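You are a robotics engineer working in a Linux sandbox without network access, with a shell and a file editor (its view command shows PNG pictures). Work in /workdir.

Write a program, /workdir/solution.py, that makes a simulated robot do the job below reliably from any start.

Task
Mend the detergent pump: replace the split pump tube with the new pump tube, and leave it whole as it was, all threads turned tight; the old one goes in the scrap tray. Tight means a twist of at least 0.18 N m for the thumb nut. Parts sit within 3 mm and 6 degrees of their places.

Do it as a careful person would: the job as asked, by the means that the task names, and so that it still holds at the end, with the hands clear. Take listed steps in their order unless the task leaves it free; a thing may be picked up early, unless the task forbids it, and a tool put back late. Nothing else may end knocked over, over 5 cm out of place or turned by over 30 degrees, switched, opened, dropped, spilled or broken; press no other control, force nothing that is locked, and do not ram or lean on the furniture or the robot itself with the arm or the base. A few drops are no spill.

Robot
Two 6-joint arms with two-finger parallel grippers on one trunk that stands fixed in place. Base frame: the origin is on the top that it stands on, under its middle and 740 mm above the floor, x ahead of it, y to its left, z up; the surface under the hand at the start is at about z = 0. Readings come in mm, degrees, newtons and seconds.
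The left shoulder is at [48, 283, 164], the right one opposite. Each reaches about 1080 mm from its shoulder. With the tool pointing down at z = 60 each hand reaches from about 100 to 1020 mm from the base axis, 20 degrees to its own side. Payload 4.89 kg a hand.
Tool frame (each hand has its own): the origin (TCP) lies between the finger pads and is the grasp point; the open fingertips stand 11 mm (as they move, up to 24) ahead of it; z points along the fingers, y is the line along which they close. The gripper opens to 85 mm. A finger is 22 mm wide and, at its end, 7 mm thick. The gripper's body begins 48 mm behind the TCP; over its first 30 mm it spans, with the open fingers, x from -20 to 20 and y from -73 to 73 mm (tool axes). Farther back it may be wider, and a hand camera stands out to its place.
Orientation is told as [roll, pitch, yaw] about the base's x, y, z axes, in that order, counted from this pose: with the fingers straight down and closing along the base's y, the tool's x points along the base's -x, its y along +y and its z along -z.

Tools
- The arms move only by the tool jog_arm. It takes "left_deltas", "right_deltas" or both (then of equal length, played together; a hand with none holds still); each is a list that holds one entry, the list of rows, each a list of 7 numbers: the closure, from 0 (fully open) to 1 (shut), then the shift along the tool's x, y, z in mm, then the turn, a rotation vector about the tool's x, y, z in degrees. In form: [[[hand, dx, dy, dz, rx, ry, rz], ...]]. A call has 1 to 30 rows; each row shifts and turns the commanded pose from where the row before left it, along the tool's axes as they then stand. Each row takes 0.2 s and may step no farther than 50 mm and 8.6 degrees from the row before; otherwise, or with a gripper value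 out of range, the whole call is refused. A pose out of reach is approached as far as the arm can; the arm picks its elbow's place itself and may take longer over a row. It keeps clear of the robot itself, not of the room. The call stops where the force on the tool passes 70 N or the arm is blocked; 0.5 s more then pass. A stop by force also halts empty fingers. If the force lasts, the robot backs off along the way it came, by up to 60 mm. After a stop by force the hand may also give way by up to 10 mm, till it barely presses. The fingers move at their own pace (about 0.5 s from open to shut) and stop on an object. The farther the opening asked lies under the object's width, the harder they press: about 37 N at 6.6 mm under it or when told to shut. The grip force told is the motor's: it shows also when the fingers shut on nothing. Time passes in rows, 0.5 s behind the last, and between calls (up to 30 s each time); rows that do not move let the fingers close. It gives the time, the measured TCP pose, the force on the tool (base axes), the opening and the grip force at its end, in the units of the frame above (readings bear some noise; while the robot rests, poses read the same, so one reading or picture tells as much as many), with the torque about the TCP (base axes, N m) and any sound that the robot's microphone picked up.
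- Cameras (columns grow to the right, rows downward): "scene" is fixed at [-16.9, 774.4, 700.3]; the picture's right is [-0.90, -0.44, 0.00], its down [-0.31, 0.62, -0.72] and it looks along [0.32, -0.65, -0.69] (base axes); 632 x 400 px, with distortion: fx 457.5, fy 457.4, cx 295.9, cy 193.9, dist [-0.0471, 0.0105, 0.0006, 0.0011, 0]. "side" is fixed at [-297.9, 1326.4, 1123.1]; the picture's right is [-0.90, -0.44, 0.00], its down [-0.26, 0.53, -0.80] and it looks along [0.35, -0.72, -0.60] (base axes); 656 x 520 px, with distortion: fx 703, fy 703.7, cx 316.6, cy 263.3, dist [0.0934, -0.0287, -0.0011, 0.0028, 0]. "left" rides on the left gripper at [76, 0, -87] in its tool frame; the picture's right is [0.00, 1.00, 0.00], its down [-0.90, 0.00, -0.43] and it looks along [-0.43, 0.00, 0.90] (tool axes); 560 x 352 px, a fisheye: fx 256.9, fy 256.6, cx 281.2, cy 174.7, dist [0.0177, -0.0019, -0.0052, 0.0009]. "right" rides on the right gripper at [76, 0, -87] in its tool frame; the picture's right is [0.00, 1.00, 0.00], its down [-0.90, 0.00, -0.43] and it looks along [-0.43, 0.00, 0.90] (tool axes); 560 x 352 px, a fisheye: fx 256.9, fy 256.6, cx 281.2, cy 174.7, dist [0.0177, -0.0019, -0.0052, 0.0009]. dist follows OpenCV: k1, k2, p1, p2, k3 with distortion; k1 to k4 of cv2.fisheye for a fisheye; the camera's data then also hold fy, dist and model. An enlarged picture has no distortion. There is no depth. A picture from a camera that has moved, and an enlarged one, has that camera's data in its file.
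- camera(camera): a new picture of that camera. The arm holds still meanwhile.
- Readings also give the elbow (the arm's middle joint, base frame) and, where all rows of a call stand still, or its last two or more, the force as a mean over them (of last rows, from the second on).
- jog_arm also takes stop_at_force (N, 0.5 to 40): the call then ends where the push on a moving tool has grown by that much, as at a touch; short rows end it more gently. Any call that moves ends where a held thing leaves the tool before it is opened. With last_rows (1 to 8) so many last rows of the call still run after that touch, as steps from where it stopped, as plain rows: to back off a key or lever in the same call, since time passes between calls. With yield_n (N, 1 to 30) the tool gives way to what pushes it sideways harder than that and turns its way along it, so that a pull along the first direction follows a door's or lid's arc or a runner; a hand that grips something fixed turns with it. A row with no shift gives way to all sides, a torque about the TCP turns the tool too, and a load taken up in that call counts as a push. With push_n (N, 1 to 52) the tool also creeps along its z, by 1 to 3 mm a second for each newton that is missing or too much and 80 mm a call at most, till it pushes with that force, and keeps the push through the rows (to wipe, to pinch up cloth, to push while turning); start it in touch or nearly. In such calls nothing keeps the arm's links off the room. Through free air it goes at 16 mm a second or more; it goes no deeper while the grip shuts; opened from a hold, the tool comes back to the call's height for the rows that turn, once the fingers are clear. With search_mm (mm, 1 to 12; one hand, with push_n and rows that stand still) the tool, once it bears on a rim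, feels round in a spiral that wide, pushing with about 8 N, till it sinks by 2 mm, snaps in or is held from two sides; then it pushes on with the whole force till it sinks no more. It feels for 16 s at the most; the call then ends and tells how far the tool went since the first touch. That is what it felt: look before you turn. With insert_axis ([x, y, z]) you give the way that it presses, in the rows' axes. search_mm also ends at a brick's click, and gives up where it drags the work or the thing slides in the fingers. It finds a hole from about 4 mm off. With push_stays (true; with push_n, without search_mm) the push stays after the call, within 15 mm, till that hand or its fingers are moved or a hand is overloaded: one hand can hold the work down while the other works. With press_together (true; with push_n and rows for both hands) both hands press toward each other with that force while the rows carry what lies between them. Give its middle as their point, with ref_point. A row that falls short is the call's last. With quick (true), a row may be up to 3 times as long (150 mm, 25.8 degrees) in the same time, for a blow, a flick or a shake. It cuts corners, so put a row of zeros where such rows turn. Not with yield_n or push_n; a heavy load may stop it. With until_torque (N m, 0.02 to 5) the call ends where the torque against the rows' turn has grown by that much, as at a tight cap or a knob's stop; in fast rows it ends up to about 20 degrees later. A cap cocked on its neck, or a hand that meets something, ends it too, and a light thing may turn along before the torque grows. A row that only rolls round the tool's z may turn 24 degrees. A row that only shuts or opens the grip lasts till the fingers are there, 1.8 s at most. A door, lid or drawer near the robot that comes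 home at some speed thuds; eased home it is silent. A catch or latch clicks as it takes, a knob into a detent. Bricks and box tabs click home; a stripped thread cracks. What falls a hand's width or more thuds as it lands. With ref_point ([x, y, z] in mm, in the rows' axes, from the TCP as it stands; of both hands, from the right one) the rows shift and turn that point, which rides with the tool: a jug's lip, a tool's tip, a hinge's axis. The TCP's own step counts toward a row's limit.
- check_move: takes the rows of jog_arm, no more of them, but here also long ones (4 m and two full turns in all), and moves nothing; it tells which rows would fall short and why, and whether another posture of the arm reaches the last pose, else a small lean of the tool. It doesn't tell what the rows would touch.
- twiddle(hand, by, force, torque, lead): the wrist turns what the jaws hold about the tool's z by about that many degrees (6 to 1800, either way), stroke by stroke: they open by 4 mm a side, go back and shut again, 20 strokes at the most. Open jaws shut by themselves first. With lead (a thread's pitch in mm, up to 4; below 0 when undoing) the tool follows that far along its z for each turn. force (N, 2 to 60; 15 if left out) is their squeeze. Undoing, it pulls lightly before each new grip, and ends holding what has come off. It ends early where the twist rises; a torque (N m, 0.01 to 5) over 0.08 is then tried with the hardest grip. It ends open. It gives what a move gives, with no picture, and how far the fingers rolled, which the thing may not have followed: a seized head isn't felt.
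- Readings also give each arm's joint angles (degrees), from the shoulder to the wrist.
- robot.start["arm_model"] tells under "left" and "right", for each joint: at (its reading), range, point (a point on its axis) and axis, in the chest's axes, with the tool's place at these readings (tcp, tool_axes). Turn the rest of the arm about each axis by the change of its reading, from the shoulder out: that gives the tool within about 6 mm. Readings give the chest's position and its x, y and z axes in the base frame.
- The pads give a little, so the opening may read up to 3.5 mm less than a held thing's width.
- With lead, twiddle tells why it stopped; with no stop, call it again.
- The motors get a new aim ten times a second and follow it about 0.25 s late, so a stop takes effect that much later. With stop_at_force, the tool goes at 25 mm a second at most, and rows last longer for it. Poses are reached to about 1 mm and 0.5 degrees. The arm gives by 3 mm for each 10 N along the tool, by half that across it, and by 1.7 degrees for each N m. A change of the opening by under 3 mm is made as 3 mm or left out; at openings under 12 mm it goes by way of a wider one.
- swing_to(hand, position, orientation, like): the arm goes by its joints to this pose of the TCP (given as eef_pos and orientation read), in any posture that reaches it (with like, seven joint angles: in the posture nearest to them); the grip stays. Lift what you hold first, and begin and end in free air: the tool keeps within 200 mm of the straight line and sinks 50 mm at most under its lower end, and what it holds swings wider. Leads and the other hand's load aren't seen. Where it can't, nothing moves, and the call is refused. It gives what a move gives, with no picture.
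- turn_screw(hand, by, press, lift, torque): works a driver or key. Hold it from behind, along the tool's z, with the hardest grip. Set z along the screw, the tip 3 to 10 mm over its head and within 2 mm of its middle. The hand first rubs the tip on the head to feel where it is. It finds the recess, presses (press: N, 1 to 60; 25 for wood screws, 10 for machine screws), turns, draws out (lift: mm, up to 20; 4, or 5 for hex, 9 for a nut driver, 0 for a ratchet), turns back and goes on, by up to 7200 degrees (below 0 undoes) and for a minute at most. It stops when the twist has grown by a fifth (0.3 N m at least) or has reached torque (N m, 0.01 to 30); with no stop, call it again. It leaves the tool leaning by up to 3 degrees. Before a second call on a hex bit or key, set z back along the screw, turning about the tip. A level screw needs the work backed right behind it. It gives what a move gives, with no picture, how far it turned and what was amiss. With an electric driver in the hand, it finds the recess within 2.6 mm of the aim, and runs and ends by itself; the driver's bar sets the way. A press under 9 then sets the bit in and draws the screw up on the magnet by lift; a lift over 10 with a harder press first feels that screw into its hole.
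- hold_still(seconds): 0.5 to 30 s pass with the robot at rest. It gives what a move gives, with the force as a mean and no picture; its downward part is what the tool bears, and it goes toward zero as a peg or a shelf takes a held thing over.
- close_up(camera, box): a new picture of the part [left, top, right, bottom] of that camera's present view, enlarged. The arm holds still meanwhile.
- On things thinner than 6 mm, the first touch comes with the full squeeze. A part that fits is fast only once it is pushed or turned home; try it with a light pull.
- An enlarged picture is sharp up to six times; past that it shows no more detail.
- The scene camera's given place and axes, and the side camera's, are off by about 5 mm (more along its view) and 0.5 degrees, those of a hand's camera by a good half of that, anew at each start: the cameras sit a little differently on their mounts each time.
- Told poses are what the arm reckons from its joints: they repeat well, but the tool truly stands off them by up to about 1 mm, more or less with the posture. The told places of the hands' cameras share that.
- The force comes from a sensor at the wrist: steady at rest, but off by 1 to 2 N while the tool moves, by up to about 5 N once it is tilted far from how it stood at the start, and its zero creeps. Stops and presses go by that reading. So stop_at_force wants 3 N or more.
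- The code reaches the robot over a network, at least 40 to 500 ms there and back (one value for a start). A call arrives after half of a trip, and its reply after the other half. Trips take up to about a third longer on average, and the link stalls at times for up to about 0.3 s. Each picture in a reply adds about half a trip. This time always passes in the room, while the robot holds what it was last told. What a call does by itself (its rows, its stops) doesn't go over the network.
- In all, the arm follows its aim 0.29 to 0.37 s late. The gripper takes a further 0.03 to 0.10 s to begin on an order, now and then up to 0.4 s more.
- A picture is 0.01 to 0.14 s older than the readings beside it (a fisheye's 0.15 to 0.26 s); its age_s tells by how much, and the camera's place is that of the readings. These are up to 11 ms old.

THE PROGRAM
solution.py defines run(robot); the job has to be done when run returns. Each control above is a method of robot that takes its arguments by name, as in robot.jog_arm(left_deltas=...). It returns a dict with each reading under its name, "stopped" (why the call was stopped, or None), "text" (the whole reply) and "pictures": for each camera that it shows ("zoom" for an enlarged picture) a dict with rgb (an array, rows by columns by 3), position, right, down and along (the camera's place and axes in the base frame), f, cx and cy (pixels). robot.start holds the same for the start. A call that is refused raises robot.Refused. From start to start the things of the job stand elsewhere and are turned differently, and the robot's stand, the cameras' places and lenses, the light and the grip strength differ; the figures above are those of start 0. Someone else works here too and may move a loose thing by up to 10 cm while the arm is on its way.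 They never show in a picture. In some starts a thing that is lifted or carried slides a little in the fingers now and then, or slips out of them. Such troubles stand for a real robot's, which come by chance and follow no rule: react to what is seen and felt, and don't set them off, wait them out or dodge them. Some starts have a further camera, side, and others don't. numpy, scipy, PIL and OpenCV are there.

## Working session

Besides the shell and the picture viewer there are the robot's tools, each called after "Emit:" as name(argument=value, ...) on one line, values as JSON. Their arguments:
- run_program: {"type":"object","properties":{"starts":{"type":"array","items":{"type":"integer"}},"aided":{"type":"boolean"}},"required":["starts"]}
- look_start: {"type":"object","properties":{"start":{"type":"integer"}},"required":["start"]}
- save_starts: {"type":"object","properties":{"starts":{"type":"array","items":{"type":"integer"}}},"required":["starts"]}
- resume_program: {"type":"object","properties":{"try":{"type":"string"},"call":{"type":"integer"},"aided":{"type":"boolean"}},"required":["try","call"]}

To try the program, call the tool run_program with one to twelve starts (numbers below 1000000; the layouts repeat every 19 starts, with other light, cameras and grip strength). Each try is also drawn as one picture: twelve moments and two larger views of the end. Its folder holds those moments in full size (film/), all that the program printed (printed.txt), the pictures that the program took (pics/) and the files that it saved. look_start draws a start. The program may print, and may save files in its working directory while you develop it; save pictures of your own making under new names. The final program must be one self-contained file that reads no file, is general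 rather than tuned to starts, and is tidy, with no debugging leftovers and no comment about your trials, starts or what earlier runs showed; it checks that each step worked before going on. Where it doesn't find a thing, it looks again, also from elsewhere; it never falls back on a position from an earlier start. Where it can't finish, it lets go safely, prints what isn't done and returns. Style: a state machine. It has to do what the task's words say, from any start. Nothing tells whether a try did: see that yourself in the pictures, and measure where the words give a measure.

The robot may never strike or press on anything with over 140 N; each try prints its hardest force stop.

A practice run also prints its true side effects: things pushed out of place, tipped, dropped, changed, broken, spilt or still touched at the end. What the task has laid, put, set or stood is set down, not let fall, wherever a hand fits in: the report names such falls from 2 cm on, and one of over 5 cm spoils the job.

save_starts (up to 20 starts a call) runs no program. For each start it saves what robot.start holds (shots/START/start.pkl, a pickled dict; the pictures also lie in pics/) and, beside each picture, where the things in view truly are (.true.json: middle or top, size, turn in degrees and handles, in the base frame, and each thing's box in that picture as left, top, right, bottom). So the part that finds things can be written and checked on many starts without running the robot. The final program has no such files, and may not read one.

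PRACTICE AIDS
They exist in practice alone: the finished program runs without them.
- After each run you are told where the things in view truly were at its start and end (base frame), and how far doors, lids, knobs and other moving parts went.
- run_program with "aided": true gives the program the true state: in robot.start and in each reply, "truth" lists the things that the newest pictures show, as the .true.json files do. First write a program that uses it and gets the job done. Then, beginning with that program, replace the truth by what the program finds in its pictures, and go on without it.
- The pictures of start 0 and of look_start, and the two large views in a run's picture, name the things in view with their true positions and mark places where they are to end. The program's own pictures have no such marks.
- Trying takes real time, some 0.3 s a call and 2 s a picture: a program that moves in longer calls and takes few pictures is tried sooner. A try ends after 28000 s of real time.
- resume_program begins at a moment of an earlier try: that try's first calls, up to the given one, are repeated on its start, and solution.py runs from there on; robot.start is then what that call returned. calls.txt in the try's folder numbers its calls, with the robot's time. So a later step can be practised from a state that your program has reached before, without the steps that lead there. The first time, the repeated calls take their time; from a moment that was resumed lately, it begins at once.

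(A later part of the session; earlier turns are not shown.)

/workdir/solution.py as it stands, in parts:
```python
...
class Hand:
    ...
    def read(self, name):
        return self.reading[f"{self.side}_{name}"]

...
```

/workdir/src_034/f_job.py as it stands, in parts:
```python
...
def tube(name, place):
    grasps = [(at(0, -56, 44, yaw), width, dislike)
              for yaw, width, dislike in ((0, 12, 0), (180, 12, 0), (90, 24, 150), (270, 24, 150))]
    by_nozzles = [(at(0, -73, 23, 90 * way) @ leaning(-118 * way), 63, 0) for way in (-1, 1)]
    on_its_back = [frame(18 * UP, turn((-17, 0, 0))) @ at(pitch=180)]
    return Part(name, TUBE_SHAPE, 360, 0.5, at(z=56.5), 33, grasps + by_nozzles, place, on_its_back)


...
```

```bash
cd /workdir && sed -n 321,600p src/f_job.py
```

```text
        return self.set_aside

    def withdraw(self):
        """Lowers whatever is still held till it is borne, lets go and takes the hand clear."""
        hand, spot = self.hand, self.taken_from
        self.rise()
        if self.in_hand is not None and hand.holding:
            with suppress(Mishap):
                spot = self.choose_spot()
            with suppress(Mishap):
                self.travel(spot @ inv(self.in_hand))
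            hand.feel(0, force=4)
            self.release()
        hand.closure = 0.0
        self.travel(at(350, 100, SURVEY_HEIGHT))
        return None

    # Seeing

    def things(self, but=None):
        if self.in_hand is not None:
            self.part.pose = self.hand.pose @ self.in_hand
        return [thing for thing in (self.pump, self.tray, *self.parts) if thing.pose is not None and thing is not but]

    def solids(self, but=None):
        return [(thing.shape, thing.pose) for thing in self.things(but) if thing is not self.tray]

    def note(self, thing, pose):
        thing.pose = pose if isinstance(thing, Part) else levelled(pose)
        for part in self.parts:
            if part.place == SEAT:
                part.pose = self.pump.pose @ part.seat

    def survey(self, centre, span):
        """Three views of a stretch of the bench from high up, and from elsewhere after each mishap."""
        views = []
        x, y = np.clip(centre[0] + span[0] - 120, 300, 400) - 10 * self.mishaps, centre[1] + 20 - 10 * self.mishaps
        for aside in (0.5, 0, -0.45):
            with suppress(OutOfReach):
                self.travel(at(x, np.clip(y + aside * span[1], -260, 520), SURVEY_HEIGHT, pitch=22))
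            views.append(self.hand.look())
        return views

    def map_bench(self, views):
        for view in views:
            shown, bare = bare_bench(view, self.solids())
            self.bare[shown] = bare[shown]

    def candidates(self, thing, views, centre, span, heights=(0,)):
        """Poses at which the views agree on seeing the thing, the likeliest first."""
        fits = [fit(thing.shape, guess, views, ANYHOW, self.solids(thing), ROUGH)
                for z in heights for guess in search(thing.shape, views, (*centre, z), span, thing.symmetry)]
        return best_first(fitted for fitted in fits if fitted[1] > thing.match / 2 and self.has_room(thing, fitted[0]))

    def has_room(self, thing, pose):
        """Whether the thing could be there without lying inside another."""
        solids = self.solids(thing) if isinstance(thing, Part) else []
        return np.mean(gaps(apply(pose, thing.rim + 6 * UP), solids) < 1) < 0.4

    def viewpoint(self, thing, pose, aside):
        """A pose above the thing; near the arm's column the hand has to lean in from outside."""
        x, y, z = apply(pose, thing.middle + thing.height * UP)
        above = at(min(x, FARTHEST - 25), y, z + 45 + 0.7 * thing.radius)
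        if self.hand.reach(above) < 250:
            x, y, _ = above[:3, 3] - self.hand.joints[0]
            return above @ at(yaw=math.degrees(math.atan2(y, x))) @ at(45, aside, pitch=22)
        return above @ at(yaw=self.hand.heading(above) + aside) @ at(0.3 * thing.radius)

    def views_of(self, thing, pose, asides):
        views = []
        for aside in asides:
            with suppress(OutOfReach):
                self.travel(self.viewpoint(thing, pose, aside))
            views.append(self.hand.look_closely(thing.bounds(pose, 12)))
        return views

    def inspect(self, thing, guess, freedom):
        """Goes to look at the thing where it is thought to be; gives the views if it is there."""
        views = self.views_of(thing, guess, (0,) if freedom is STANDING else (-35, 35))
        tumbled = [levelled(guess, guess[2, 3]) @ tumble for tumble in thing.tumbles if freedom is ANYHOW]
        fits = [fit(thing.shape_at(pose), pose, views, freedom, self.solids(thing), FAR) for pose in (guess, *tumbled)]
        found = best_first((pose, match) for pose, match in fits
                           if match > thing.match and thing.lowest(pose) > -8 and self.has_room(thing, pose))
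        if not found:
            return None
        self.note(thing, found[0])
        return views

    def locate(self, thing):
        """Measures where the thing is: at its last place, else round there, else anywhere on the bench."""
        close_views = self.inspect(thing, thing.pose, STANDING if thing.place else ANYHOW)
        if close_views:
            return close_views
        heights = (0,)
        if isinstance(thing, Part):
            thing.place, heights = None, (0, 56, 75, 94)
        for area in ((apply(thing.pose, thing.middle)[:2], (160, 160)), WHOLE_BENCH):
            views = self.survey(*area)
            for guess in self.candidates(thing, views, *area, heights)[:3]:
                twist = yaw_of(thing.pose) - yaw_of(guess)
                close_views = self.inspect(thing, guess @ at(yaw=twist - wrap(twist, thing.symmetry)), ANYHOW)
                if close_views:
                    self.map_bench(views)
                    return close_views
        raise Mishap(f"the {thing.name} is not to be seen")

    def still_there(self, thing):
        """Measures the thing's place anew from where the hand is."""
        view = self.hand.look_closely(thing.bounds(thing.pose, 8))
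        pose, match = fit(thing.shape, thing.pose, [view], STANDING, self.solids(thing), FAR)
        if match < 0.8 * thing.match:
            return False
        self.note(thing, pose)
        return True

    def check_hold(self):
        if not self.hand.holding:
            raise Mishap("it slipped out of the fingers")

    def measure_hold(self):
        """Measures how the part lies in the fingers, where it may have slid or swung; tells whether it could."""
        part, hand = self.part, self.hand
        self.check_hold()
        view = hand.look_closely(part.bounds(hand.pose @ self.in_hand, 10))
        fits = [fit(part.shape, hand.pose @ leaning(swing) @ self.in_hand, [view], HELD, (), FAR)
                for swing in (0, -10, 10, -20, 20)]
        pose, match = max(fits, key=lambda fitted: fitted[1] + 0.15 * (fitted is fits[0]))
        if match < 0.8 * part.match:
            return False
        self.in_hand = inv(hand.pose) @ pose
        return True

    def over_seat(self, part):
        return apart(part.pose, self.pump.pose @ part.seat) < 4

    def is_seated(self, part, views):
        pose, match = fit(part.shape, part.pose, views, SEATED, self.solids(part), NEAR)
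        error = inv(part.pose) @ pose
        return (match > 0.7 * part.match and np.linalg.norm(error[:3, 3]) < 2.5
                and max(tilt_of(error), abs(yaw_of(error))) < 3)

    def lies_in_tray(self, part):
        self.locate(self.tray)
        self.locate(part)
        x, y, _ = apply(inv(self.tray.pose), part.bounds(part.pose, 0)).T
        return TRAY_SHAPE[0].plan(x, y).max() < 0

    # Moving

    def lifted(self, pose):
        """The pose, raised clear of the things on the bench. A load goes high only near the pump."""
        if self.in_hand is None:
            return at(z=max(0, TRAVEL_HEIGHT - pose[2, 3])) @ pose
        x, y, z = apply(inv(self.pump.pose) @ pose @ self.in_hand, self.part.corners).T
        height = np.interp(PUMP_SHAPE[0].plan(x, y).min(), (15, 90), (LOAD_OVER_PUMP, LOAD_OVER_BENCH))
        return at(z=max(0, height - z.min())) @ pose

    def rise(self):
        self.hand.move(self.lifted(self.hand.pose))

    def travel(self, goal):
        """Up and across, to the goal or to a clear height above it."""
        start = self.hand.pose
        self.hand.move(*map(self.lifted, [start, *self.hand.way(start, goal, step=34, swing=7.5)]))

    def approach(self, goal):
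        """Up, across and gently down."""
        self.travel(goal)
        if self.hand.height > goal[2, 3] + 4 and self.hand.feel(goal[2, 3], force=8, step=5) > 4:
            raise Mishap("something is in the way")

    def can_approach(self, goal):
        x, _, z = apply(goal, WRIST)
        return (x < FARTHEST + BACK_SLOPE * z
                and self.hand.can_reach(self.lifted(self.hand.pose), self.lifted(goal), at(z=-8) @ goal))

    def clearance(self, goal, opening):
        """How near the hand comes to other things, or to what stands at the back, on its way down to the goal."""
        points = apply(goal, hand_points(opening))
        solids = [*self.solids(self.part), (self.tray.shape, self.tray.pose)]
        return min(gaps(points, solids).min(), (FARTHEST + BACK_SLOPE * points[:, 2] - points[:, 0]).min())

    def choose_grasp(self):
        """The hand's pose on the part, and the width there. It leans only where it cannot reach upright."""
        part, hand = self.part, self.hand
        options = []
        for plain, width, dislike in part.grasps:
            for lean in (0, 33, MOST_LEAN):
                grasp = plain @ leaning(lean)
                goal = part.pose @ grasp
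                rolls = [abs(hand.roll(goal))]
                if self.destination == SEAT and not part.threaded and tilt_of(grasp) < 1:
                    rolls.append(abs(hand.roll(self.pump.pose @ part.seat @ grasp)))
                crowding = max(0, 6 - self.clearance(goal, width + 16))
                if max(rolls) < 160 and hand.reach(goal) > 255 and tilt_of(goal) < MOST_LEAN + 10:
                    options.append((max(rolls) + (15 * lean or dislike) + 100 * crowding, grasp, width))
        for _, grasp, width in sorted(options, key=lambda option: option[0]):
            if self.can_approach(part.pose @ grasp):
                return grasp, width
        raise Mishap("no grasp is in reach")

    def choose_spot(self):
        """A pose for the held part on bare bench near where it was taken from."""
        part, hand = self.part, self.hand
        cells, free = BENCH_CELLS[..., :2], np.uint8(self.bare)
        for thing in self.things(but=part):
            outline = (thing.bounds(thing.pose, 30 if thing is self.pump else 0)[:, :2] - cells[0, 0]) / CELL
            cv2.fillConvexPoly(free, cv2.convexHull(np.int32(outline[:, ::-1])), 0)
        need = max(part.radius + 3, 42)
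        room = cv2.distanceTransform(free, cv2.DIST_L2, 5) * CELL - need
        reach, from_idle_arm, way = (np.linalg.norm(cells - point[:2], axis=2) for point in
                                     (hand.joints[0], self.idle_hand.joints[0], self.taken_from[:3, 3]))
        cost = way - 4 * np.minimum(room, 10) + 300 * ((reach > 720) | (from_idle_arm < 380))
        cost[(room < 0) | (reach < 290 + np.linalg.norm(part.middle))] = np.inf
        cost[(cells[..., 0] < 75 + need) | (cells[..., 0] > FARTHEST - part.radius)] = np.inf
        while np.isfinite(cost.min()):
            x, y = cells[np.unravel_index(cost.argmin(), cost.shape)]
            goals = [at(x, y, 0, yaw) @ self.stance() for yaw in range(0, 360, 15)]
            goal = min(goals, key=lambda goal: abs(hand.roll(goal)) + 20 * max(0, 20 - self.clearance(goal, 45)))
            if self.clearance(goal, 45) > 8 and self.can_approach(goal):
                return goal @ self.in_hand
            cost[np.linalg.norm(cells - (x, y), axis=2) < 30] = np.inf
        raise Mishap("there is no room on the bench")

    def stance(self):
        """The hand's pose that stands the held part at the origin, as nearly upright as the hand can lean."""
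        lean = lean_of(self.in_hand)
        pose = frame(0, turn(-unit(lean) * min(np.linalg.norm(lean), MOST_LEAN)))
        x, y, _ = apply(pose @ self.in_hand, self.part.middle)
        return at(-x, -y, -self.part.lowest(pose @ self.in_hand)) @ pose

    def tray_spot(self):
        spots = [self.tray.pose @ at(z=4, yaw=yaw) @ at(*-self.part.middle) for yaw in (0, 180)]
        return min(spots, key=lambda spot: abs(self.hand.roll(spot @ inv(self.in_hand))))

    def seating_pose(self):
        """The hand's pose that puts the held part into its seat; a nut may be turned any way."""
        seat = self.pump.pose @ self.part.seat
        if self.part.threaded:
            seat = at(*seat[:3, 3], self.hand.heading(seat) + yaw_of(self.in_hand))
        return seat @ inv(self.in_hand)

    def set_down(self, spot, place):
        part, goal = self.part, spot @ inv(self.in_hand)
        self.approach(at(z=30) @ goal)
        short = self.hand.feel(goal[2, 3] - 8, force=4, step=3)
        self.check_hold()
        if short > 22 and self.mishaps < 2:
            raise Mishap("something lies under it")
        self.release()
        part.pose = levelled(part.pose, part.lowest(spot))
        part.place = place if short <= 22 and tilt_of(spot) < 10 else None

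    def push_home(self, goal):
        """Lowers the held part into its seat. It gives way to chamfers, and lifts to try beside where it is stopped."""
        hand = self.hand
        height, depth, unloaded = hand.height, goal[2, 3] - 6, hand.force
        for x, y in ((0, 0), (1.2, 0), (-1.2, 0), (0, 1.2), (0, -1.2)):
            hand.centre(at(x, y) @ goal)
            hand.feel(depth, force=5, step=2.5)
            for _ in range(3):
                self.check_hold()
                short = hand.feel(depth, force=9, step=2, aside=0.2 * (hand.force - unloaded)[:2])
                if short < 1.5:
                    raise Mishap("nothing bears it")
                if short < 9:
                    return
            if not any(hand.feel(height, force=12) < 4 for _ in range(3)):
                break
        raise Mishap("it does not go home")

    def release(self):
        hand = self.hand
        self.part.pose, self.in_hand = hand.pose @ self.in_hand, None
        hand.grip(hand.opening + 14)
        self.rise()


def run(robot):
    Job(robot).run()
```

```bash
cd /workdir && cat src/c_vision.py src/d_search.py; cat hooks.py
```

```text
# -------------------------------------------------------------------- vision

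FIXED = (1e-6,) * 6

# How far edges are sought in each round of a fit (mm).
ROUGH = (10, 10, 7, 7, 5)
FAR = (8, 6, 6, 4, 3, 2, 1.5, 1.5)
NEAR = (3, 2, 1.5, 1.5)


class View:
    """A picture from the hand camera. mount is the shared correction to the camera's told place."""

    def __init__(self, picture, hand, opening, mount):
        self.picture, self.mount = picture, mount
        self.fingers = (finger_shape(opening), hand)
        self.told = frame(picture["position"], np.column_stack([picture[k] for k in ("right", "down", "along")]))
        self.light = np.log(cv2.GaussianBlur(np.float32(picture["rgb"]), (0, 0), 0.8) + 25)

    @property
    def camera(self):
        return self.told @ self.mount

    def pixels(self, points):
        x, y, z = np.moveaxis(apply(inv(self.camera), points), -1, 0)
        lens, scale = self.picture, 1 / np.maximum(z, 1)
        if lens.get("model") == "fisheye":
            radius = np.hypot(x, y) + 1e-9
            angle = np.arctan2(radius, z)
            scale = np.where(angle < 1.05, angle * np.polyval([*lens["dist"][::-1], 1], angle ** 2), 9) / radius
        return lens["cx"] + lens["f"] * x * scale, lens["cy"] + lens.get("fy", lens["f"]) * y * scale

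    def sample(self, points):
        """Log RGB at a two-dimensional array of points; NaN outside the picture."""
        u, v = (np.float32(np.clip(values, -9, 9999)) for values in self.pixels(points))
        return cv2.remap(self.light, u, v, cv2.INTER_LINEAR, borderValue=(np.nan,) * 3)

    def hidden(self, points, solids, clear=GLASS):
        hidden = np.zeros(len(points), bool)
        for shape, pose in [self.fingers, *solids]:
            local, eye = apply(inv(pose), points), apply(inv(pose), self.camera[:3, 3])
            for prism in shape:
                if prism.colour is not clear:
                    hidden |= prism.hides(local, eye)
        return hidden

    def outline(self, shape, pose, others=()):
        """The shape's silhouette as far as it shows here: points, outward normals and colours."""
        eye = apply(inv(pose), self.camera[:3, 3])
        pieces = [np.broadcast_arrays(*prism.outline(eye), prism.colour) for prism in shape if prism.colour is not None]
        points, normals, colours = (np.vstack(column) for column in zip(*pieces))
        points, normals = apply(pose, points), normals @ pose[:3, :3].T
        shown = np.isfinite(self.sample(points[None])[0, :, 0])
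        shown &= ~self.hidden(points + normals, [(shape, pose), *others])
        return points[shown], normals[shown], colours[shown]

    def edges(self, points, normals, colours, reach):
        """How far along each normal, within reach, the colour ends, and by what contrast."""
        steps = np.linspace(-1.5, 1.5, 61) * reach
        profiles = np.einsum("ijk,ik->ij", self.sample(points[:, None] + normals[:, None] * steps[:, None]), colours)
        falls = np.nan_to_num(-gaussian_filter1d(profiles, 3, order=1, mode="nearest")) * 12
        best = np.argmax(falls * np.exp(-0.5 * (steps / reach) ** 2), axis=1).clip(2, 58)
        rows, around = np.arange(len(points))[:, None], best[:, None] + np.arange(-2, 3)
        best += np.argmax(falls[rows, around], axis=1) - 2
        return steps[best], falls[rows[:, 0], best]


def equations(view, shape, pose, others, reach):
    """Edge offsets with their weights, and how small motions of the thing and of the camera change them."""
    points, normals, colours = view.outline(shape, pose, others)
    if not len(points):
        return np.zeros((0, 12)), np.zeros(0), np.zeros(0)
    reach = max(reach, 3 * np.linalg.norm(points[0] - view.camera[:3, 3]) / view.picture["f"])
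    offsets, contrast = view.edges(points, normals, colours, reach)

    def motion(about):
        lever = np.radians(np.cross(points - about[:3, 3], normals))
        return np.hstack([normals @ about[:3, :3], lever @ about[:3, :3]])
    return np.hstack([motion(pose), -motion(view.camera)]) / reach, offsets / reach, np.clip(2 * contrast - 1, 0, 1)


def nudge(pose, motion):
    return pose @ frame(motion[:3], turn(motion[3:]))


def fit(shape, pose, views, freedom, others, reaches, mount_freedom=FIXED):
    """Pulls the shape's silhouette onto the pictures' edges.

    freedom is the expected error of the pose along and about its own axes; with mount_freedom
    the camera's mount is refined too. Gives the pose and the share of the silhouette that matches.
    """
    stiffness, moved = 1 / np.r_[freedom, mount_freedom] ** 2, np.zeros(12)
    for reach in reaches:
        parts = [equations(view, shape, pose, others, reach) for view in views]
        slopes, offsets, trust = (np.concatenate(column) for column in zip(*parts))
        if len(offsets) < 12:
            return pose, 0.0
        step = np.zeros(12)
        for tolerance in (1, 0.6, 0.4, 0.4):
            weights = trust / (1 + ((offsets - slopes @ step) / tolerance) ** 2) ** 2 * 150 * len(views) / len(offsets)
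            step = np.linalg.solve((slopes.T * weights) @ slopes + np.diag(stiffness),
                                   slopes.T @ (weights * offsets) - stiffness * moved)
        moved += step
        pose = nudge(pose, step[:6])
        views[0].mount[:] = nudge(views[0].mount, step[6:])
    enough = 0.4 * sum(len(prism.points) for prism in shape)
    return pose, np.sum(trust * (abs(offsets - slopes @ step) < 0.5)) / max(len(offsets), enough)


def best_first(fits):
    return [pose for pose, _ in sorted(fits, key=lambda fitted: -fitted[1])]


CELL = 2.5
BENCH_CELLS = np.moveaxis(np.mgrid[0:600:CELL, -560:760:CELL, 0:1], 0, -1)[:, :, 0]


def search(shape, views, centre, span, symmetry, count=4):
    """The likeliest level poses of a shape within span of the centre, with its foot at that height."""
    margin = 48
    half = np.int32(np.array(span) / CELL)
    rows, columns = 2 * half
    x, y = half + margin
    cells = np.moveaxis(np.mgrid[-x:x, -y:y, 0:1], 0, -1)[:, :, 0] * CELL + centre
    yaws = np.arange(0, symmetry, 6)
    scores = np.zeros((len(yaws), rows, columns), np.float32)
    nearest = np.argmin([np.linalg.norm(cells - view.camera[:3, 3], axis=2) for view in views], axis=0)
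    for prism in shape:
        level = cells + (prism.top - prism.fillet) * UP
        plane = np.float32(np.choose(nearest, [view.sample(level) @ prism.colour for view in views]))
        picks = np.linspace(0, len(prism.points) - 1, min(40, len(prism.points) // 3)).astype(int)
        pairs = np.stack([prism.points[picks] + (prism.fillet + side) * prism.normals[picks] for side in (-3, 4)], 1)
        for score, yaw in zip(scores, yaws):
            for (i, j, _), (k, m, _) in np.rint(pairs @ turn(UP * yaw).T / CELL).astype(int) + margin:
                contrast = plane[i:i + rows, j:j + columns] - plane[k:k + rows, m:m + columns]
                score += np.fmin(np.fmax(contrast, -0.5), 1.5)
    best, poses = scores.max(axis=0), []
    for _ in range(count):
        i, j = np.unravel_index(best.argmax(), best.shape)
        poses.append(at(*cells[i + margin, j + margin], yaws[scores[:, i, j].argmax()]))
        cv2.circle(best, (int(j), int(i)), 6, -1e9, -1)
    return poses


def bare_bench(view, solids):
    """The cells of the bench that the view shows, and those that are grey and without sharp edges."""
    fine, coarse = (cv2.GaussianBlur(view.sample(BENCH_CELLS), (0, 0), blur) for blur in (0.8, 1.6))
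    detail = abs(fine - coarse).max(axis=2)
    shown = np.isfinite(detail) & (unit(view.camera[:3, 3] - BENCH_CELLS)[..., 2] > 0.75)
    hidden = np.zeros(shown.shape, np.uint8)
    hidden[shown] = view.hidden(BENCH_CELLS[shown], solids, clear=False)
    return shown & (cv2.dilate(hidden, np.ones((9, 9))) == 0), (detail < 0.03) & (np.ptp(coarse, axis=2) < 0.4)




# ---- development hooks
import pickle as _pk, builtins as _b, time as _t
_S={'t0':0,'n':0,'truth':None,'job':None}
np.set_printoptions(precision=1,suppress=True,linewidth=200)
def _log(*a):
    with open('log.txt','a') as f: _b.print(*a,file=f)
def print(*a): _log('PRINT',*a); _b.print(*a)
def _sp(P): return None if P is None else np.r_[P[:3,3],yaw_of(P),lean_of(P)[:2]]
_NAMES={id(PUMP_SHAPE):'pump body',id(TUBE_SHAPE):'tube',id(ROTOR_SHAPE):'pump rotor',id(COVER_SHAPE):'pump cover',id(NUT_SHAPE):'thumb nut',id(TRAY_SHAPE):'scrap tray'}
def _tp(t):
    dy={'pump body':15,'new pump tube':23.5,'split pump tube':23.5}.get(t['name'],0)
    return at(*t['centre'],t['yaw'])@at(0,dy,-t['size'][2]/2)
class _Spy:
    def __init__(s,r): s._r=r; s.start=r.start; s.Refused=r.Refused
    def __getattr__(s,name):
        def call(**kw):
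            _S['n']+=1
            r=getattr(s._r,name)(**kw)
            if r.get('truth'): _S['truth']=r['truth']
            o={k:v for k,v in kw.items() if 'deltas' not in k}
            if 'left_eef_pos' in r:
                x={k:v for k,v in r.items() if not k.startswith(('head','left_','right_','chest','text','pictures','time','stopped','truth','left joints','right joints'))}
                _log('  #%d'%_S['n'],name,o or '','t',r['time'],r['left_eef_pos'],r['left_orientation'],'F',r['left_wrist_force'],'M',r['left_moment'],'w',r['left_grip_width'],r['left_grip_force'],'J6',r['left_joint angles'][6],'STOP '+r['stopped'] if r['stopped'] else '',x or '')
            elif name=='check_move':
                if 'short' in r['text']: _log('  #%d'%_S['n'],r['text'][:150])
            else:
                j=_S['job']; p=dict(list(r['pictures'].values())[0])
                if name=='close_up' and 'truth' in s.start:
                    _S['n']+=1; _S['truth']=s._r.check_move(left_deltas=[[[j.hand.closure,0,0,0,0,0,0]]]).get('truth')
                p.update(hand=j.hand.pose,w=j.hand.opening,truth=_S['truth'],mount=j.hand.mount.copy(),in_hand=j.in_hand,poses={t.name:t.pose for t in j.things()},part=j.steps[0][0].name if j.steps else None)
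                p['rgb']=cv2.imencode('.png',p['rgb'])[1]
                list(r['pictures'].values())[0]['n']=_S['n']
                _pk.dump(p,open('p%03d.pkl'%_S['n'],'wb')); _log('  #%d'%_S['n'],name,o)
            return r
        return call
_fit=fit
def fit(shape,pose,views,freedom,*a,**k):
    P,q=_fit(shape,pose,views,freedom,*a,**k)
    nm=_NAMES.get(id(shape),'?'); ts=[t for t in _S['truth'] or [] if nm in t['name']]; e=''
    if ts:
        t=min(ts,key=lambda t:np.linalg.norm((_tp(t)-P)[:3,3])); e='ERR %s tilt %s'%(np.r_[(P-_tp(t))[:3,3],wrap(yaw_of(P)-t['yaw'])],t['tilt'])
    kind=[n for n,v in globals().items() if v is freedom]
    _log(' FIT',nm,kind[0] if kind else '',[v.picture.get('n') for v in views],'q %.2f'%q,_sp(P),'moved',_sp(inv(pose)@P),e)
    return P,q
def _wrap(name):
    f=getattr(Job,name)
    def g(self):
        _log('STATE',name,self.steps[0][0].name if self.steps else '','real %.0f'%(_t.time()-_S['t0'])); return f(self)
    g.__name__=name; setattr(Job,name,g)
for _n in STATES: _wrap(_n)
def run(robot):
    _S['t0']=_t.time(); _S['job']=Job(_Spy(robot))
    try: _S['job'].run()
    except Exception:
        import traceback; _log(traceback.format_exc()); raise
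    _log('END mount',_S['job'].hand.mount[:3,3])
```

```bash
cd /workdir && cp -r src src_039 && python3 - <<'E'
p='src/a_geom.py'
s=open(p).read()
doc='''"""Mends the detergent pump with the left hand.

The thumb nuts, the cover and the rotor are set aside on the bench, the split tube is laid in the scrap tray,
and the pump is built up again round the new tube. Things are found and measured by fitting their shapes to
the hand camera's pictures. Poses are 4 x 4 matrices in the base frame; units are mm, degrees, N and N m.
"""

'''
open(p,'w').write(doc+s)
E
python3 build.py final && head -20 solution.py && grep -n "truth\|open(\|pickle" solution.py | head
```

```text
UNKNOWN NAME x top
UNKNOWN NAME y top
UNUSED LOCAL search {'score'}
longest line 122
1114 lines
"""Mends the detergent pump with the left hand.

The thumb nuts, the cover and the rotor are set aside on the bench, the split tube is laid in the scrap tray,
and the pump is built up again round the new tube. Things are found and measured by fitting their shapes to
the hand camera's pictures. Poses are 4 x 4 matrices in the base frame; units are mm, degrees, N and N m.
"""

import math
from contextlib import suppress
from itertools import product

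import cv2
import numpy as np
from scipy.linalg import null_space
from scipy.ndimage import gaussian_filter1d
from scipy.spatial import ConvexHull
from scipy.spatial.transform import Rotation


# ------------------------------------------------------------------ geometry
```

Emit:
run_program(starts=[116,117,118,119,120,121,122,123,124,125,126,127])

```text
start 116: the program ran to its end; ended at 1348 s after 330 calls; force stops 0; side effects: none; picture: runs/040_start116/film.png
truly, at the start (base frame, mm): pump body middle [328.0, 63.0, 53.0], turned -96.0 degrees; new pump tube middle [315.0, 391.0, 24.0], turned -5.0 degrees; pump rotor middle [343.0, 61.0, 73.0], turned -96.0 degrees; pump cover middle [343.0, 61.0, 100.0], turned -96.0 degrees; thumb nut middle [348.0, 113.0, 103.0], turned -96.0 degrees; thumb nut middle [338.0, 9.0, 103.0], turned -96.0 degrees; split pump tube middle [320.0, 63.0, 74.0], turned -96.0 degrees; scrap top [343.0, -217.0, 4.0], turned -97.0 degrees; scrap tray middle [343.0, -217.0, 15.0], turned -97.0 degrees; pump leaflet middle [575.0, 73.0, 133.0], turned -89.0 degrees; spares board middle [340.0, 341.0, 4.0], turned -86.0 degrees
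truly, at the end (base frame, mm): pump body middle [324.0, 65.0, 53.0], turned -95.0 degrees; new pump tube middle [316.0, 65.0, 74.0], turned -95.0 degrees; pump rotor middle [339.0, 63.0, 73.0], turned -95.0 degrees; pump cover middle [340.0, 63.0, 100.0], turned -95.0 degrees; thumb nut middle [344.0, 115.0, 103.0], turned -113.0 degrees; thumb nut middle [335.0, 12.0, 103.0], turned -43.0 degrees; split pump tube middle [335.0, -215.0, 20.0], turned -97.0 degrees; scrap top [343.0, -217.0, 4.0], turned -97.0 degrees; pump leaflet middle [575.0, 73.0, 133.0], turned -89.0 degrees; spares board middle [340.0, 341.0, 4.0], turned -86.0 degrees; scrap tray middle [343.0, -217.0, 15.0], turned -97.0 degrees

start 117: the program ran to its end; ended at 1383 s after 360 calls; force stops 0; side effects: none; picture: runs/040_start117/film.png
truly, at the start (base frame, mm): pump body middle [235.0, 147.0, 53.0], turned -139.0 degrees; new pump tube middle [324.0, 357.0, 24.0], turned 142.0 degrees; pump rotor middle [245.0, 136.0, 73.0], turned -139.0 degrees; pump cover middle [245.0, 136.0, 100.0], turned -139.0 degrees; thumb nut middle [284.0, 170.0, 103.0], turned -139.0 degrees; thumb nut middle [206.0, 102.0, 103.0], turned -139.0 degrees; split pump tube middle [230.0, 154.0, 74.0], turned -139.0 degrees; scrap top [322.0, -148.0, 4.0], turned -112.0 degrees; pump leaflet middle [574.0, 9.0, 133.0], turned -92.0 degrees; spares board middle [320.0, 346.0, 4.0], turned -91.0 degrees; scrap tray middle [322.0, -148.0, 15.0], turned -112.0 degrees
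truly, at the end (base frame, mm): pump body middle [232.0, 150.0, 53.0], turned -140.0 degrees; new pump tube middle [227.0, 156.0, 74.0], turned -139.0 degrees; pump rotor middle [243.0, 138.0, 73.0], turned -139.0 degrees; pump cover middle [242.0, 137.0, 100.0], turned -140.0 degrees; thumb nut middle [282.0, 172.0, 103.0], turned 151.0 degrees; thumb nut middle [203.0, 105.0, 103.0], turned -116.0 degrees; split pump tube middle [330.0, -153.0, 20.0], turned 68.0 degrees; scrap top [322.0, -148.0, 4.0], turned -112.0 degrees; pump leaflet middle [574.0, 9.0, 133.0], turned -92.0 degrees; scrap tray middle [322.0, -148.0, 15.0], turned -112.0 degrees; spares board middle [320.0, 346.0, 4.0], turned -91.0 degrees

start 118: the program ran to its end; ended at 1297 s after 355 calls; force stops 0; side effects: none; picture: runs/040_start118/film.png
truly, at the start (base frame, mm): pump body middle [359.0, -92.0, 53.0], turned -123.0 degrees; new pump tube middle [281.0, 304.0, 24.0], turned -162.0 degrees; pump rotor middle [372.0, -100.0, 73.0], turned -123.0 degrees; pump cover middle [372.0, -100.0, 100.0], turned -123.0 degrees; thumb nut middle [400.0, -56.0, 103.0], turned -123.0 degrees; thumb nut middle [344.0, -143.0, 103.0], turned -123.0 degrees; split pump tube middle [352.0, -87.0, 74.0], turned -123.0 degrees; scrap top [315.0, -281.0, 4.0], turned -93.0 degrees; pump leaflet middle [583.0, -42.0, 133.0], turned -93.0 degrees; scrap tray middle [315.0, -281.0, 15.0], turned -93.0 degrees; spares board middle [329.0, 253.0, 4.0], turned -90.0 degrees
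truly, at the end (base frame, mm): pump body middle [357.0, -90.0, 53.0], turned -123.0 degrees; new pump tube middle [351.0, -86.0, 74.0], turned -122.0 degrees; pump rotor middle [370.0, -98.0, 73.0], turned -123.0 degrees; pump cover middle [370.0, -99.0, 100.0], turned -122.0 degrees; thumb nut middle [398.0, -55.0, 103.0], turned -133.0 degrees; thumb nut middle [342.0, -142.0, 103.0], turned -135.0 degrees; split pump tube middle [307.0, -280.0, 20.0], turned -93.0 degrees; scrap top [315.0, -282.0, 4.0], turned -93.0 degrees; spares board middle [329.0, 253.0, 4.0], turned -90.0 degrees; pump leaflet middle [583.0, -42.0, 133.0], turned -93.0 degrees

start 119: the program ran to its end; ended at 1252 s after 358 calls; force stops 0; side effects: none; picture: runs/040_start119/film.png
truly, at the start (base frame, mm): pump body middle [319.0, -7.0, 53.0], turned -96.0 degrees; new pump tube middle [270.0, 354.0, 24.0], turned 176.0 degrees; pump rotor middle [334.0, -9.0, 73.0], turned -96.0 degrees; pump cover middle [334.0, -9.0, 100.0], turned -96.0 degrees; thumb nut middle [340.0, 43.0, 103.0], turned -96.0 degrees; thumb nut middle [329.0, -60.0, 103.0], turned -96.0 degrees; split pump tube middle [311.0, -6.0, 74.0], turned -96.0 degrees; scrap top [340.0, -188.0, 4.0], turned -85.0 degrees; pump leaflet middle [585.0, 34.0, 133.0], turned -83.0 degrees; spares board middle [339.0, 390.0, 4.0], turned -84.0 degrees; scrap tray middle [340.0, -188.0, 15.0], turned -85.0 degrees
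truly, at the end (base frame, mm): pump body middle [317.0, -7.0, 53.0], turned -96.0 degrees; new pump tube middle [309.0, -6.0, 74.0], turned -96.0 degrees; pump rotor middle [332.0, -9.0, 73.0], turned -96.0 degrees; pump cover middle [333.0, -9.0, 100.0], turned -96.0 degrees; thumb nut middle [338.0, 43.0, 103.0], turned -155.0 degrees; thumb nut middle [327.0, -61.0, 103.0], turned -73.0 degrees; split pump tube middle [332.0, -188.0, 20.0], turned -85.0 degrees; scrap top [340.0, -188.0, 4.0], turned -85.0 degrees; pump leaflet middle [585.0, 34.0, 133.0], turned -83.0 degrees; scrap tray middle [340.0, -188.0, 15.0], turned -85.0 degrees; spares board middle [339.0, 390.0, 4.0], turned -84.0 degrees

start 120: the program ran to its end; ended at 1352 s after 414 calls; force stops 0; side effects: none; picture: runs/040_start120/film.png
truly, at the start (base frame, mm): pump body middle [329.0, 114.0, 53.0], turned -100.0 degrees; new pump tube middle [211.0, 372.0, 24.0], turned -132.0 degrees; pump rotor middle [344.0, 112.0, 73.0], turned -100.0 degrees; pump cover middle [344.0, 112.0, 100.0], turned -100.0 degrees; thumb nut middle [353.0, 163.0, 103.0], turned -100.0 degrees; thumb nut middle [335.0, 60.0, 103.0], turned -100.0 degrees; split pump tube middle [321.0, 116.0, 74.0], turned -100.0 degrees; scrap top [299.0, -241.0, 4.0], turned -80.0 degrees; pump leaflet middle [527.0, 61.0, 133.0], turned -91.0 degrees; spares board middle [273.0, 323.0, 4.0], turned -80.0 degrees; scrap tray middle [299.0, -241.0, 15.0], turned -80.0 degrees
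truly, at the end (base frame, mm): pump body middle [326.0, 115.0, 53.0], turned -99.0 degrees; new pump tube middle [318.0, 116.0, 74.0], turned -99.0 degrees; pump rotor middle [340.0, 113.0, 73.0], turned -99.0 degrees; pump cover middle [342.0, 112.0, 100.0], turned -99.0 degrees; thumb nut middle [349.0, 165.0, 103.0], turned -112.0 degrees; thumb nut middle [333.0, 62.0, 103.0], turned -125.0 degrees; split pump tube middle [290.0, -242.0, 20.0], turned -80.0 degrees; scrap top [299.0, -241.0, 4.0], turned -80.0 degrees; pump leaflet middle [527.0, 61.0, 133.0], turned -91.0 degrees; spares board middle [273.0, 323.0, 4.0], turned -80.0 degrees
Trouble in carry (cover): it slipped out of the fingers
Trouble in carry (second thumb nut): it slipped out of the fingers

start 121: the program ran to its end; ended at 1354 s after 360 calls; force stops 0; side effects: none; picture: runs/040_start121/film.png
truly, at the start (base frame, mm): pump body middle [261.0, 111.0, 53.0], turned -90.0 degrees; new pump tube middle [230.0, 361.0, 24.0], turned -119.0 degrees; pump rotor middle [276.0, 111.0, 73.0], turned -90.0 degrees; pump cover middle [276.0, 111.0, 100.0], turned -90.0 degrees; thumb nut middle [276.0, 163.0, 103.0], turned -90.0 degrees; thumb nut middle [276.0, 59.0, 103.0], turned -90.0 degrees; split pump tube middle [252.0, 111.0, 74.0], turned -90.0 degrees; scrap top [334.0, -213.0, 4.0], turned -116.0 degrees; pump leaflet middle [608.0, 70.0, 133.0], turned -90.0 degrees; scrap tray middle [334.0, -213.0, 15.0], turned -116.0 degrees; spares board middle [332.0, 361.0, 4.0], turned -93.0 degrees
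truly, at the end (base frame, mm): pump body middle [256.0, 113.0, 53.0], turned -91.0 degrees; new pump tube middle [248.0, 113.0, 74.0], turned -91.0 degrees; pump rotor middle [271.0, 113.0, 73.0], turned -90.0 degrees; pump cover middle [272.0, 112.0, 100.0], turned -91.0 degrees; thumb nut middle [272.0, 165.0, 103.0], turned -115.0 degrees; thumb nut middle [271.0, 61.0, 103.0], turned -12.0 degrees; split pump tube middle [327.0, -209.0, 20.0], turned -116.0 degrees; scrap top [334.0, -213.0, 4.0], turned -116.0 degrees; pump leaflet middle [608.0, 70.0, 133.0], turned -90.0 degrees; spares board middle [332.0, 361.0, 4.0], turned -93.0 degrees; scrap tray middle [334.0, -213.0, 15.0], turned -116.0 degrees

start 122: the program ran to its end; ended at 1298 s after 367 calls; force stops 0; side effects: none; picture: runs/040_start122/film.png
truly, at the start (base frame, mm): pump body middle [357.0, 39.0, 53.0], turned -113.0 degrees; new pump tube middle [288.0, 363.0, 24.0], turned -97.0 degrees; pump rotor middle [370.0, 34.0, 73.0], turned -113.0 degrees; pump cover middle [370.0, 34.0, 100.0], turned -113.0 degrees; thumb nut middle [390.0, 82.0, 103.0], turned -113.0 degrees; thumb nut middle [350.0, -14.0, 103.0], turned -113.0 degrees; split pump tube middle [349.0, 43.0, 74.0], turned -113.0 degrees; scrap top [320.0, -231.0, 4.0], turned -94.0 degrees; pump leaflet middle [590.0, 59.0, 133.0], turned -90.0 degrees; scrap tray middle [320.0, -231.0, 15.0], turned -94.0 degrees; spares board middle [330.0, 381.0, 4.0], turned -88.0 degrees
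truly, at the end (base frame, mm): pump body middle [354.0, 42.0, 53.0], turned -113.0 degrees; new pump tube middle [346.0, 45.0, 74.0], turned -113.0 degrees; pump rotor middle [368.0, 35.0, 73.0], turned -113.0 degrees; pump cover middle [368.0, 35.0, 100.0], turned -113.0 degrees; thumb nut middle [388.0, 84.0, 103.0], turned -123.0 degrees; thumb nut middle [347.0, -12.0, 103.0], turned -167.0 degrees; split pump tube middle [310.0, -229.0, 20.0], turned -95.0 degrees; scrap top [320.0, -231.0, 4.0], turned -94.0 degrees; pump leaflet middle [590.0, 59.0, 133.0], turned -90.0 degrees; spares board middle [330.0, 381.0, 4.0], turned -88.0 degrees

start 123: the program ran to its end; ended at 1379 s after 382 calls; force stops 0; side effects: none; picture: runs/040_start123/film.png
truly, at the start (base frame, mm): pump body middle [261.0, 145.0, 53.0], turned -97.0 degrees; new pump tube middle [239.0, 437.0, 24.0], turned -42.0 degrees; pump rotor middle [276.0, 143.0, 73.0], turned -97.0 degrees; pump cover middle [276.0, 143.0, 100.0], turned -97.0 degrees; thumb nut middle [282.0, 195.0, 103.0], turned -97.0 degrees; thumb nut middle [270.0, 91.0, 103.0], turned -97.0 degrees; split pump tube middle [253.0, 146.0, 74.0], turned -97.0 degrees; scrap top [324.0, -144.0, 4.0], turned -81.0 degrees; pump leaflet middle [597.0, 204.0, 133.0], turned -87.0 degrees; spares board middle [322.0, 370.0, 4.0], turned -101.0 degrees; scrap tray middle [324.0, -144.0, 15.0], turned -81.0 degrees
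truly, at the end (base frame, mm): pump body middle [255.0, 147.0, 53.0], turned -95.0 degrees; new pump tube middle [247.0, 147.0, 74.0], turned -95.0 degrees; pump rotor middle [270.0, 145.0, 73.0], turned -95.0 degrees; pump cover middle [271.0, 144.0, 100.0], turned -95.0 degrees; thumb nut middle [275.0, 197.0, 103.0], turned -172.0 degrees; thumb nut middle [266.0, 94.0, 103.0], turned -33.0 degrees; split pump tube middle [315.0, -144.0, 20.0], turned -81.0 degrees; scrap top [324.0, -144.0, 4.0], turned -81.0 degrees; pump leaflet middle [597.0, 204.0, 133.0], turned -87.0 degrees; scrap tray middle [324.0, -144.0, 15.0], turned -81.0 degrees; spares board middle [322.0, 370.0, 4.0], turned -101.0 degrees
Trouble in insert (new tube): it slipped out of the fingers

start 124: the program ran to its end; ended at 1302 s after 347 calls; force stops 0; side effects: none; picture: runs/040_start124/film.png
truly, at the start (base frame, mm): pump body middle [258.0, -44.0, 53.0], turned -62.0 degrees; new pump tube middle [284.0, 341.0, 24.0], turned 65.0 degrees; pump rotor middle [271.0, -37.0, 73.0], turned -62.0 degrees; pump cover middle [271.0, -37.0, 100.0], turned -62.0 degrees; thumb nut middle [247.0, 10.0, 103.0], turned -62.0 degrees; thumb nut middle [295.0, -83.0, 103.0], turned -62.0 degrees; split pump tube middle [250.0, -48.0, 74.0], turned -62.0 degrees; scrap top [316.0, -272.0, 4.0], turned -61.0 degrees; pump leaflet middle [613.0, 48.0, 133.0], turned -87.0 degrees; scrap tray middle [316.0, -272.0, 15.0], turned -61.0 degrees; spares board middle [335.0, 341.0, 4.0], turned -80.0 degrees
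truly, at the end (base frame, mm): pump body middle [256.0, -42.0, 53.0], turned -62.0 degrees; new pump tube middle [249.0, -46.0, 74.0], turned -62.0 degrees; pump rotor middle [270.0, -35.0, 73.0], turned -62.0 degrees; pump cover middle [269.0, -35.0, 100.0], turned -62.0 degrees; thumb nut middle [245.0, 11.0, 103.0], turned -65.0 degrees; thumb nut middle [294.0, -81.0, 103.0], turned -77.0 degrees; split pump tube middle [309.0, -276.0, 20.0], turned -61.0 degrees; scrap top [316.0, -272.0, 4.0], turned -61.0 degrees; pump leaflet middle [613.0, 48.0, 133.0], turned -87.0 degrees; spares board middle [335.0, 341.0, 4.0], turned -80.0 degrees

start 125: the program ran to its end; ended at 1475 s after 396 calls; force stops 0; side effects: none; picture: runs/040_start125/film.png
truly, at the start (base frame, mm): pump body middle [359.0, 1.0, 53.0], turned -113.0 degrees; new pump tube middle [276.0, 406.0, 24.0], turned -112.0 degrees; pump rotor middle [373.0, -4.0, 73.0], turned -113.0 degrees; pump cover middle [373.0, -4.0, 100.0], turned -113.0 degrees; thumb nut middle [393.0, 44.0, 103.0], turned -113.0 degrees; thumb nut middle [353.0, -53.0, 103.0], turned -113.0 degrees; split pump tube middle [351.0, 5.0, 74.0], turned -113.0 degrees; scrap top [319.0, -229.0, 4.0], turned -118.0 degrees; pump leaflet middle [581.0, 14.0, 133.0], turned -83.0 degrees; scrap tray middle [319.0, -229.0, 15.0], turned -118.0 degrees; spares board middle [330.0, 381.0, 4.0], turned -93.0 degrees
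truly, at the end (base frame, mm): pump body middle [356.0, 4.0, 53.0], turned -112.0 degrees; new pump tube middle [349.0, 7.0, 74.0], turned -112.0 degrees; pump rotor middle [370.0, -1.0, 73.0], turned -112.0 degrees; pump cover middle [371.0, -2.0, 100.0], turned -112.0 degrees; thumb nut middle [390.0, 47.0, 103.0], turned -126.0 degrees; thumb nut middle [351.0, -50.0, 103.0], turned -108.0 degrees; split pump tube middle [312.0, -225.0, 20.0], turned -118.0 degrees; scrap top [319.0, -229.0, 4.0], turned -118.0 degrees; pump leaflet middle [581.0, 14.0, 133.0], turned -83.0 degrees; spares board middle [330.0, 381.0, 4.0], turned -93.0 degrees
Trouble in take (new tube): it has moved
Trouble in carry (rotor): it slipped out of the fingers

start 126: the program ran to its end; ended at 1514 s after 457 calls; force stops 0; side effects: none; picture: runs/040_start126/film.png
truly, at the start (base frame, mm): pump body middle [291.0, 10.0, 53.0], turned -67.0 degrees; new pump tube middle [258.0, 414.0, 24.0], turned 1.0 degrees; pump rotor middle [304.0, 15.0, 73.0], turned -67.0 degrees; pump cover middle [304.0, 15.0, 100.0], turned -67.0 degrees; thumb nut middle [284.0, 63.0, 103.0], turned -67.0 degrees; thumb nut middle [325.0, -32.0, 103.0], turned -67.0 degrees; split pump tube middle [283.0, 6.0, 74.0], turned -67.0 degrees; scrap top [382.0, -222.0, 4.0], turned -61.0 degrees; pump leaflet middle [590.0, 137.0, 133.0], turned -99.0 degrees; scrap tray middle [382.0, -222.0, 15.0], turned -61.0 degrees
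truly, at the end (base frame, mm): pump body middle [288.0, 10.0, 53.0], turned -66.0 degrees; new pump tube middle [281.0, 7.0, 74.0], turned -67.0 degrees; pump rotor middle [302.0, 16.0, 73.0], turned -66.0 degrees; pump cover middle [302.0, 16.0, 100.0], turned -67.0 degrees; thumb nut middle [281.0, 64.0, 103.0], turned -97.0 degrees; thumb nut middle [323.0, -31.0, 103.0], turned -102.0 degrees; split pump tube middle [375.0, -226.0, 20.0], turned -62.0 degrees; scrap top [382.0, -222.0, 4.0], turned -61.0 degrees; pump leaflet middle [590.0, 137.0, 133.0], turned -99.0 degrees; spares board middle [328.0, 392.0, 4.0], turned -86.0 degrees; scrap tray middle [382.0, -222.0, 15.0], turned -61.0 degrees
Trouble in carry (cover): it slipped out of the fingers
Trouble in set_aside (cover): it slipped out of the fingers
Trouble in take (first thumb nut): it is not between the fingers

start 127: the program ran to its end; ended at 1309 s after 374 calls; force stops 0; side effects: none; picture: runs/040_start127/film.png
truly, at the start (base frame, mm): pump body middle [313.0, 8.0, 53.0], turned -111.0 degrees; new pump tube middle [265.0, 389.0, 24.0], turned -45.0 degrees; pump rotor middle [327.0, 3.0, 73.0], turned -111.0 degrees; pump cover middle [327.0, 3.0, 100.0], turned -111.0 degrees; thumb nut middle [346.0, 51.0, 103.0], turned -111.0 degrees; thumb nut middle [308.0, -46.0, 103.0], turned -111.0 degrees; split pump tube middle [305.0, 11.0, 74.0], turned -111.0 degrees; scrap top [318.0, -188.0, 4.0], turned -80.0 degrees; pump leaflet middle [592.0, 149.0, 133.0], turned -92.0 degrees; scrap tray middle [318.0, -188.0, 15.0], turned -80.0 degrees; spares board middle [331.0, 340.0, 4.0], turned -102.0 degrees
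truly, at the end (base frame, mm): pump body middle [309.0, 9.0, 53.0], turned -112.0 degrees; new pump tube middle [301.0, 12.0, 74.0], turned -112.0 degrees; pump rotor middle [323.0, 4.0, 73.0], turned -112.0 degrees; pump cover middle [323.0, 4.0, 100.0], turned -112.0 degrees; thumb nut middle [343.0, 52.0, 103.0], turned -118.0 degrees; thumb nut middle [304.0, -44.0, 103.0], turned -147.0 degrees; split pump tube middle [310.0, -188.0, 20.0], turned -80.0 degrees; scrap top [318.0, -188.0, 4.0], turned -80.0 degrees; pump leaflet middle [592.0, 149.0, 133.0], turned -92.0 degrees; spares board middle [331.0, 340.0, 4.0], turned -102.0 degrees; scrap tray middle [318.0, -188.0, 15.0], turned -80.0 degrees
Trouble in take (first thumb nut): it is not between the fingers
```

```bash
cd /workdir && ls runs/040_start126 && cat runs/040_start126/printed.txt && tail -30 runs/040_start126/calls.txt | cut -c1-220
```

```text
calls.txt
film
film.png
pics
printed.txt
solution.py
Trouble in carry (cover): it slipped out of the fingers
Trouble in set_aside (cover): it slipped out of the fingers
Trouble in take (first thumb nut): it is not between the fingers
428 1307.6 s jog_arm
429 1307.8 s close_up
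430 1310.2 s jog_arm
431 1311.7 s jog_arm
432 1313.2 s jog_arm
433 1314.7 s jog_arm
434 1316.2 s jog_arm
435 1317.7 s jog_arm
436 1319.3 s jog_arm
437 1321.8 s jog_arm
438 1385.5 s twiddle
439 1445.9 s twiddle
440 1479.4 s twiddle
441 1480.8 s jog_arm
442 1482.1 s jog_arm
443 1483.2 s jog_arm
444 1484.5 s jog_arm
445 1486.0 s jog_arm
446 1488.5 s jog_arm
447 1488.8 s close_up
448 1493.3 s jog_arm
449 1493.6 s close_up
450 1500.7 s jog_arm
451 1500.9 s close_up
452 1505.6 s jog_arm
453 1505.9 s close_up
454 1507.8 s jog_arm
455 1508.1 s close_up
456 1509.8 s jog_arm
457 1513.7 s jog_arm
```

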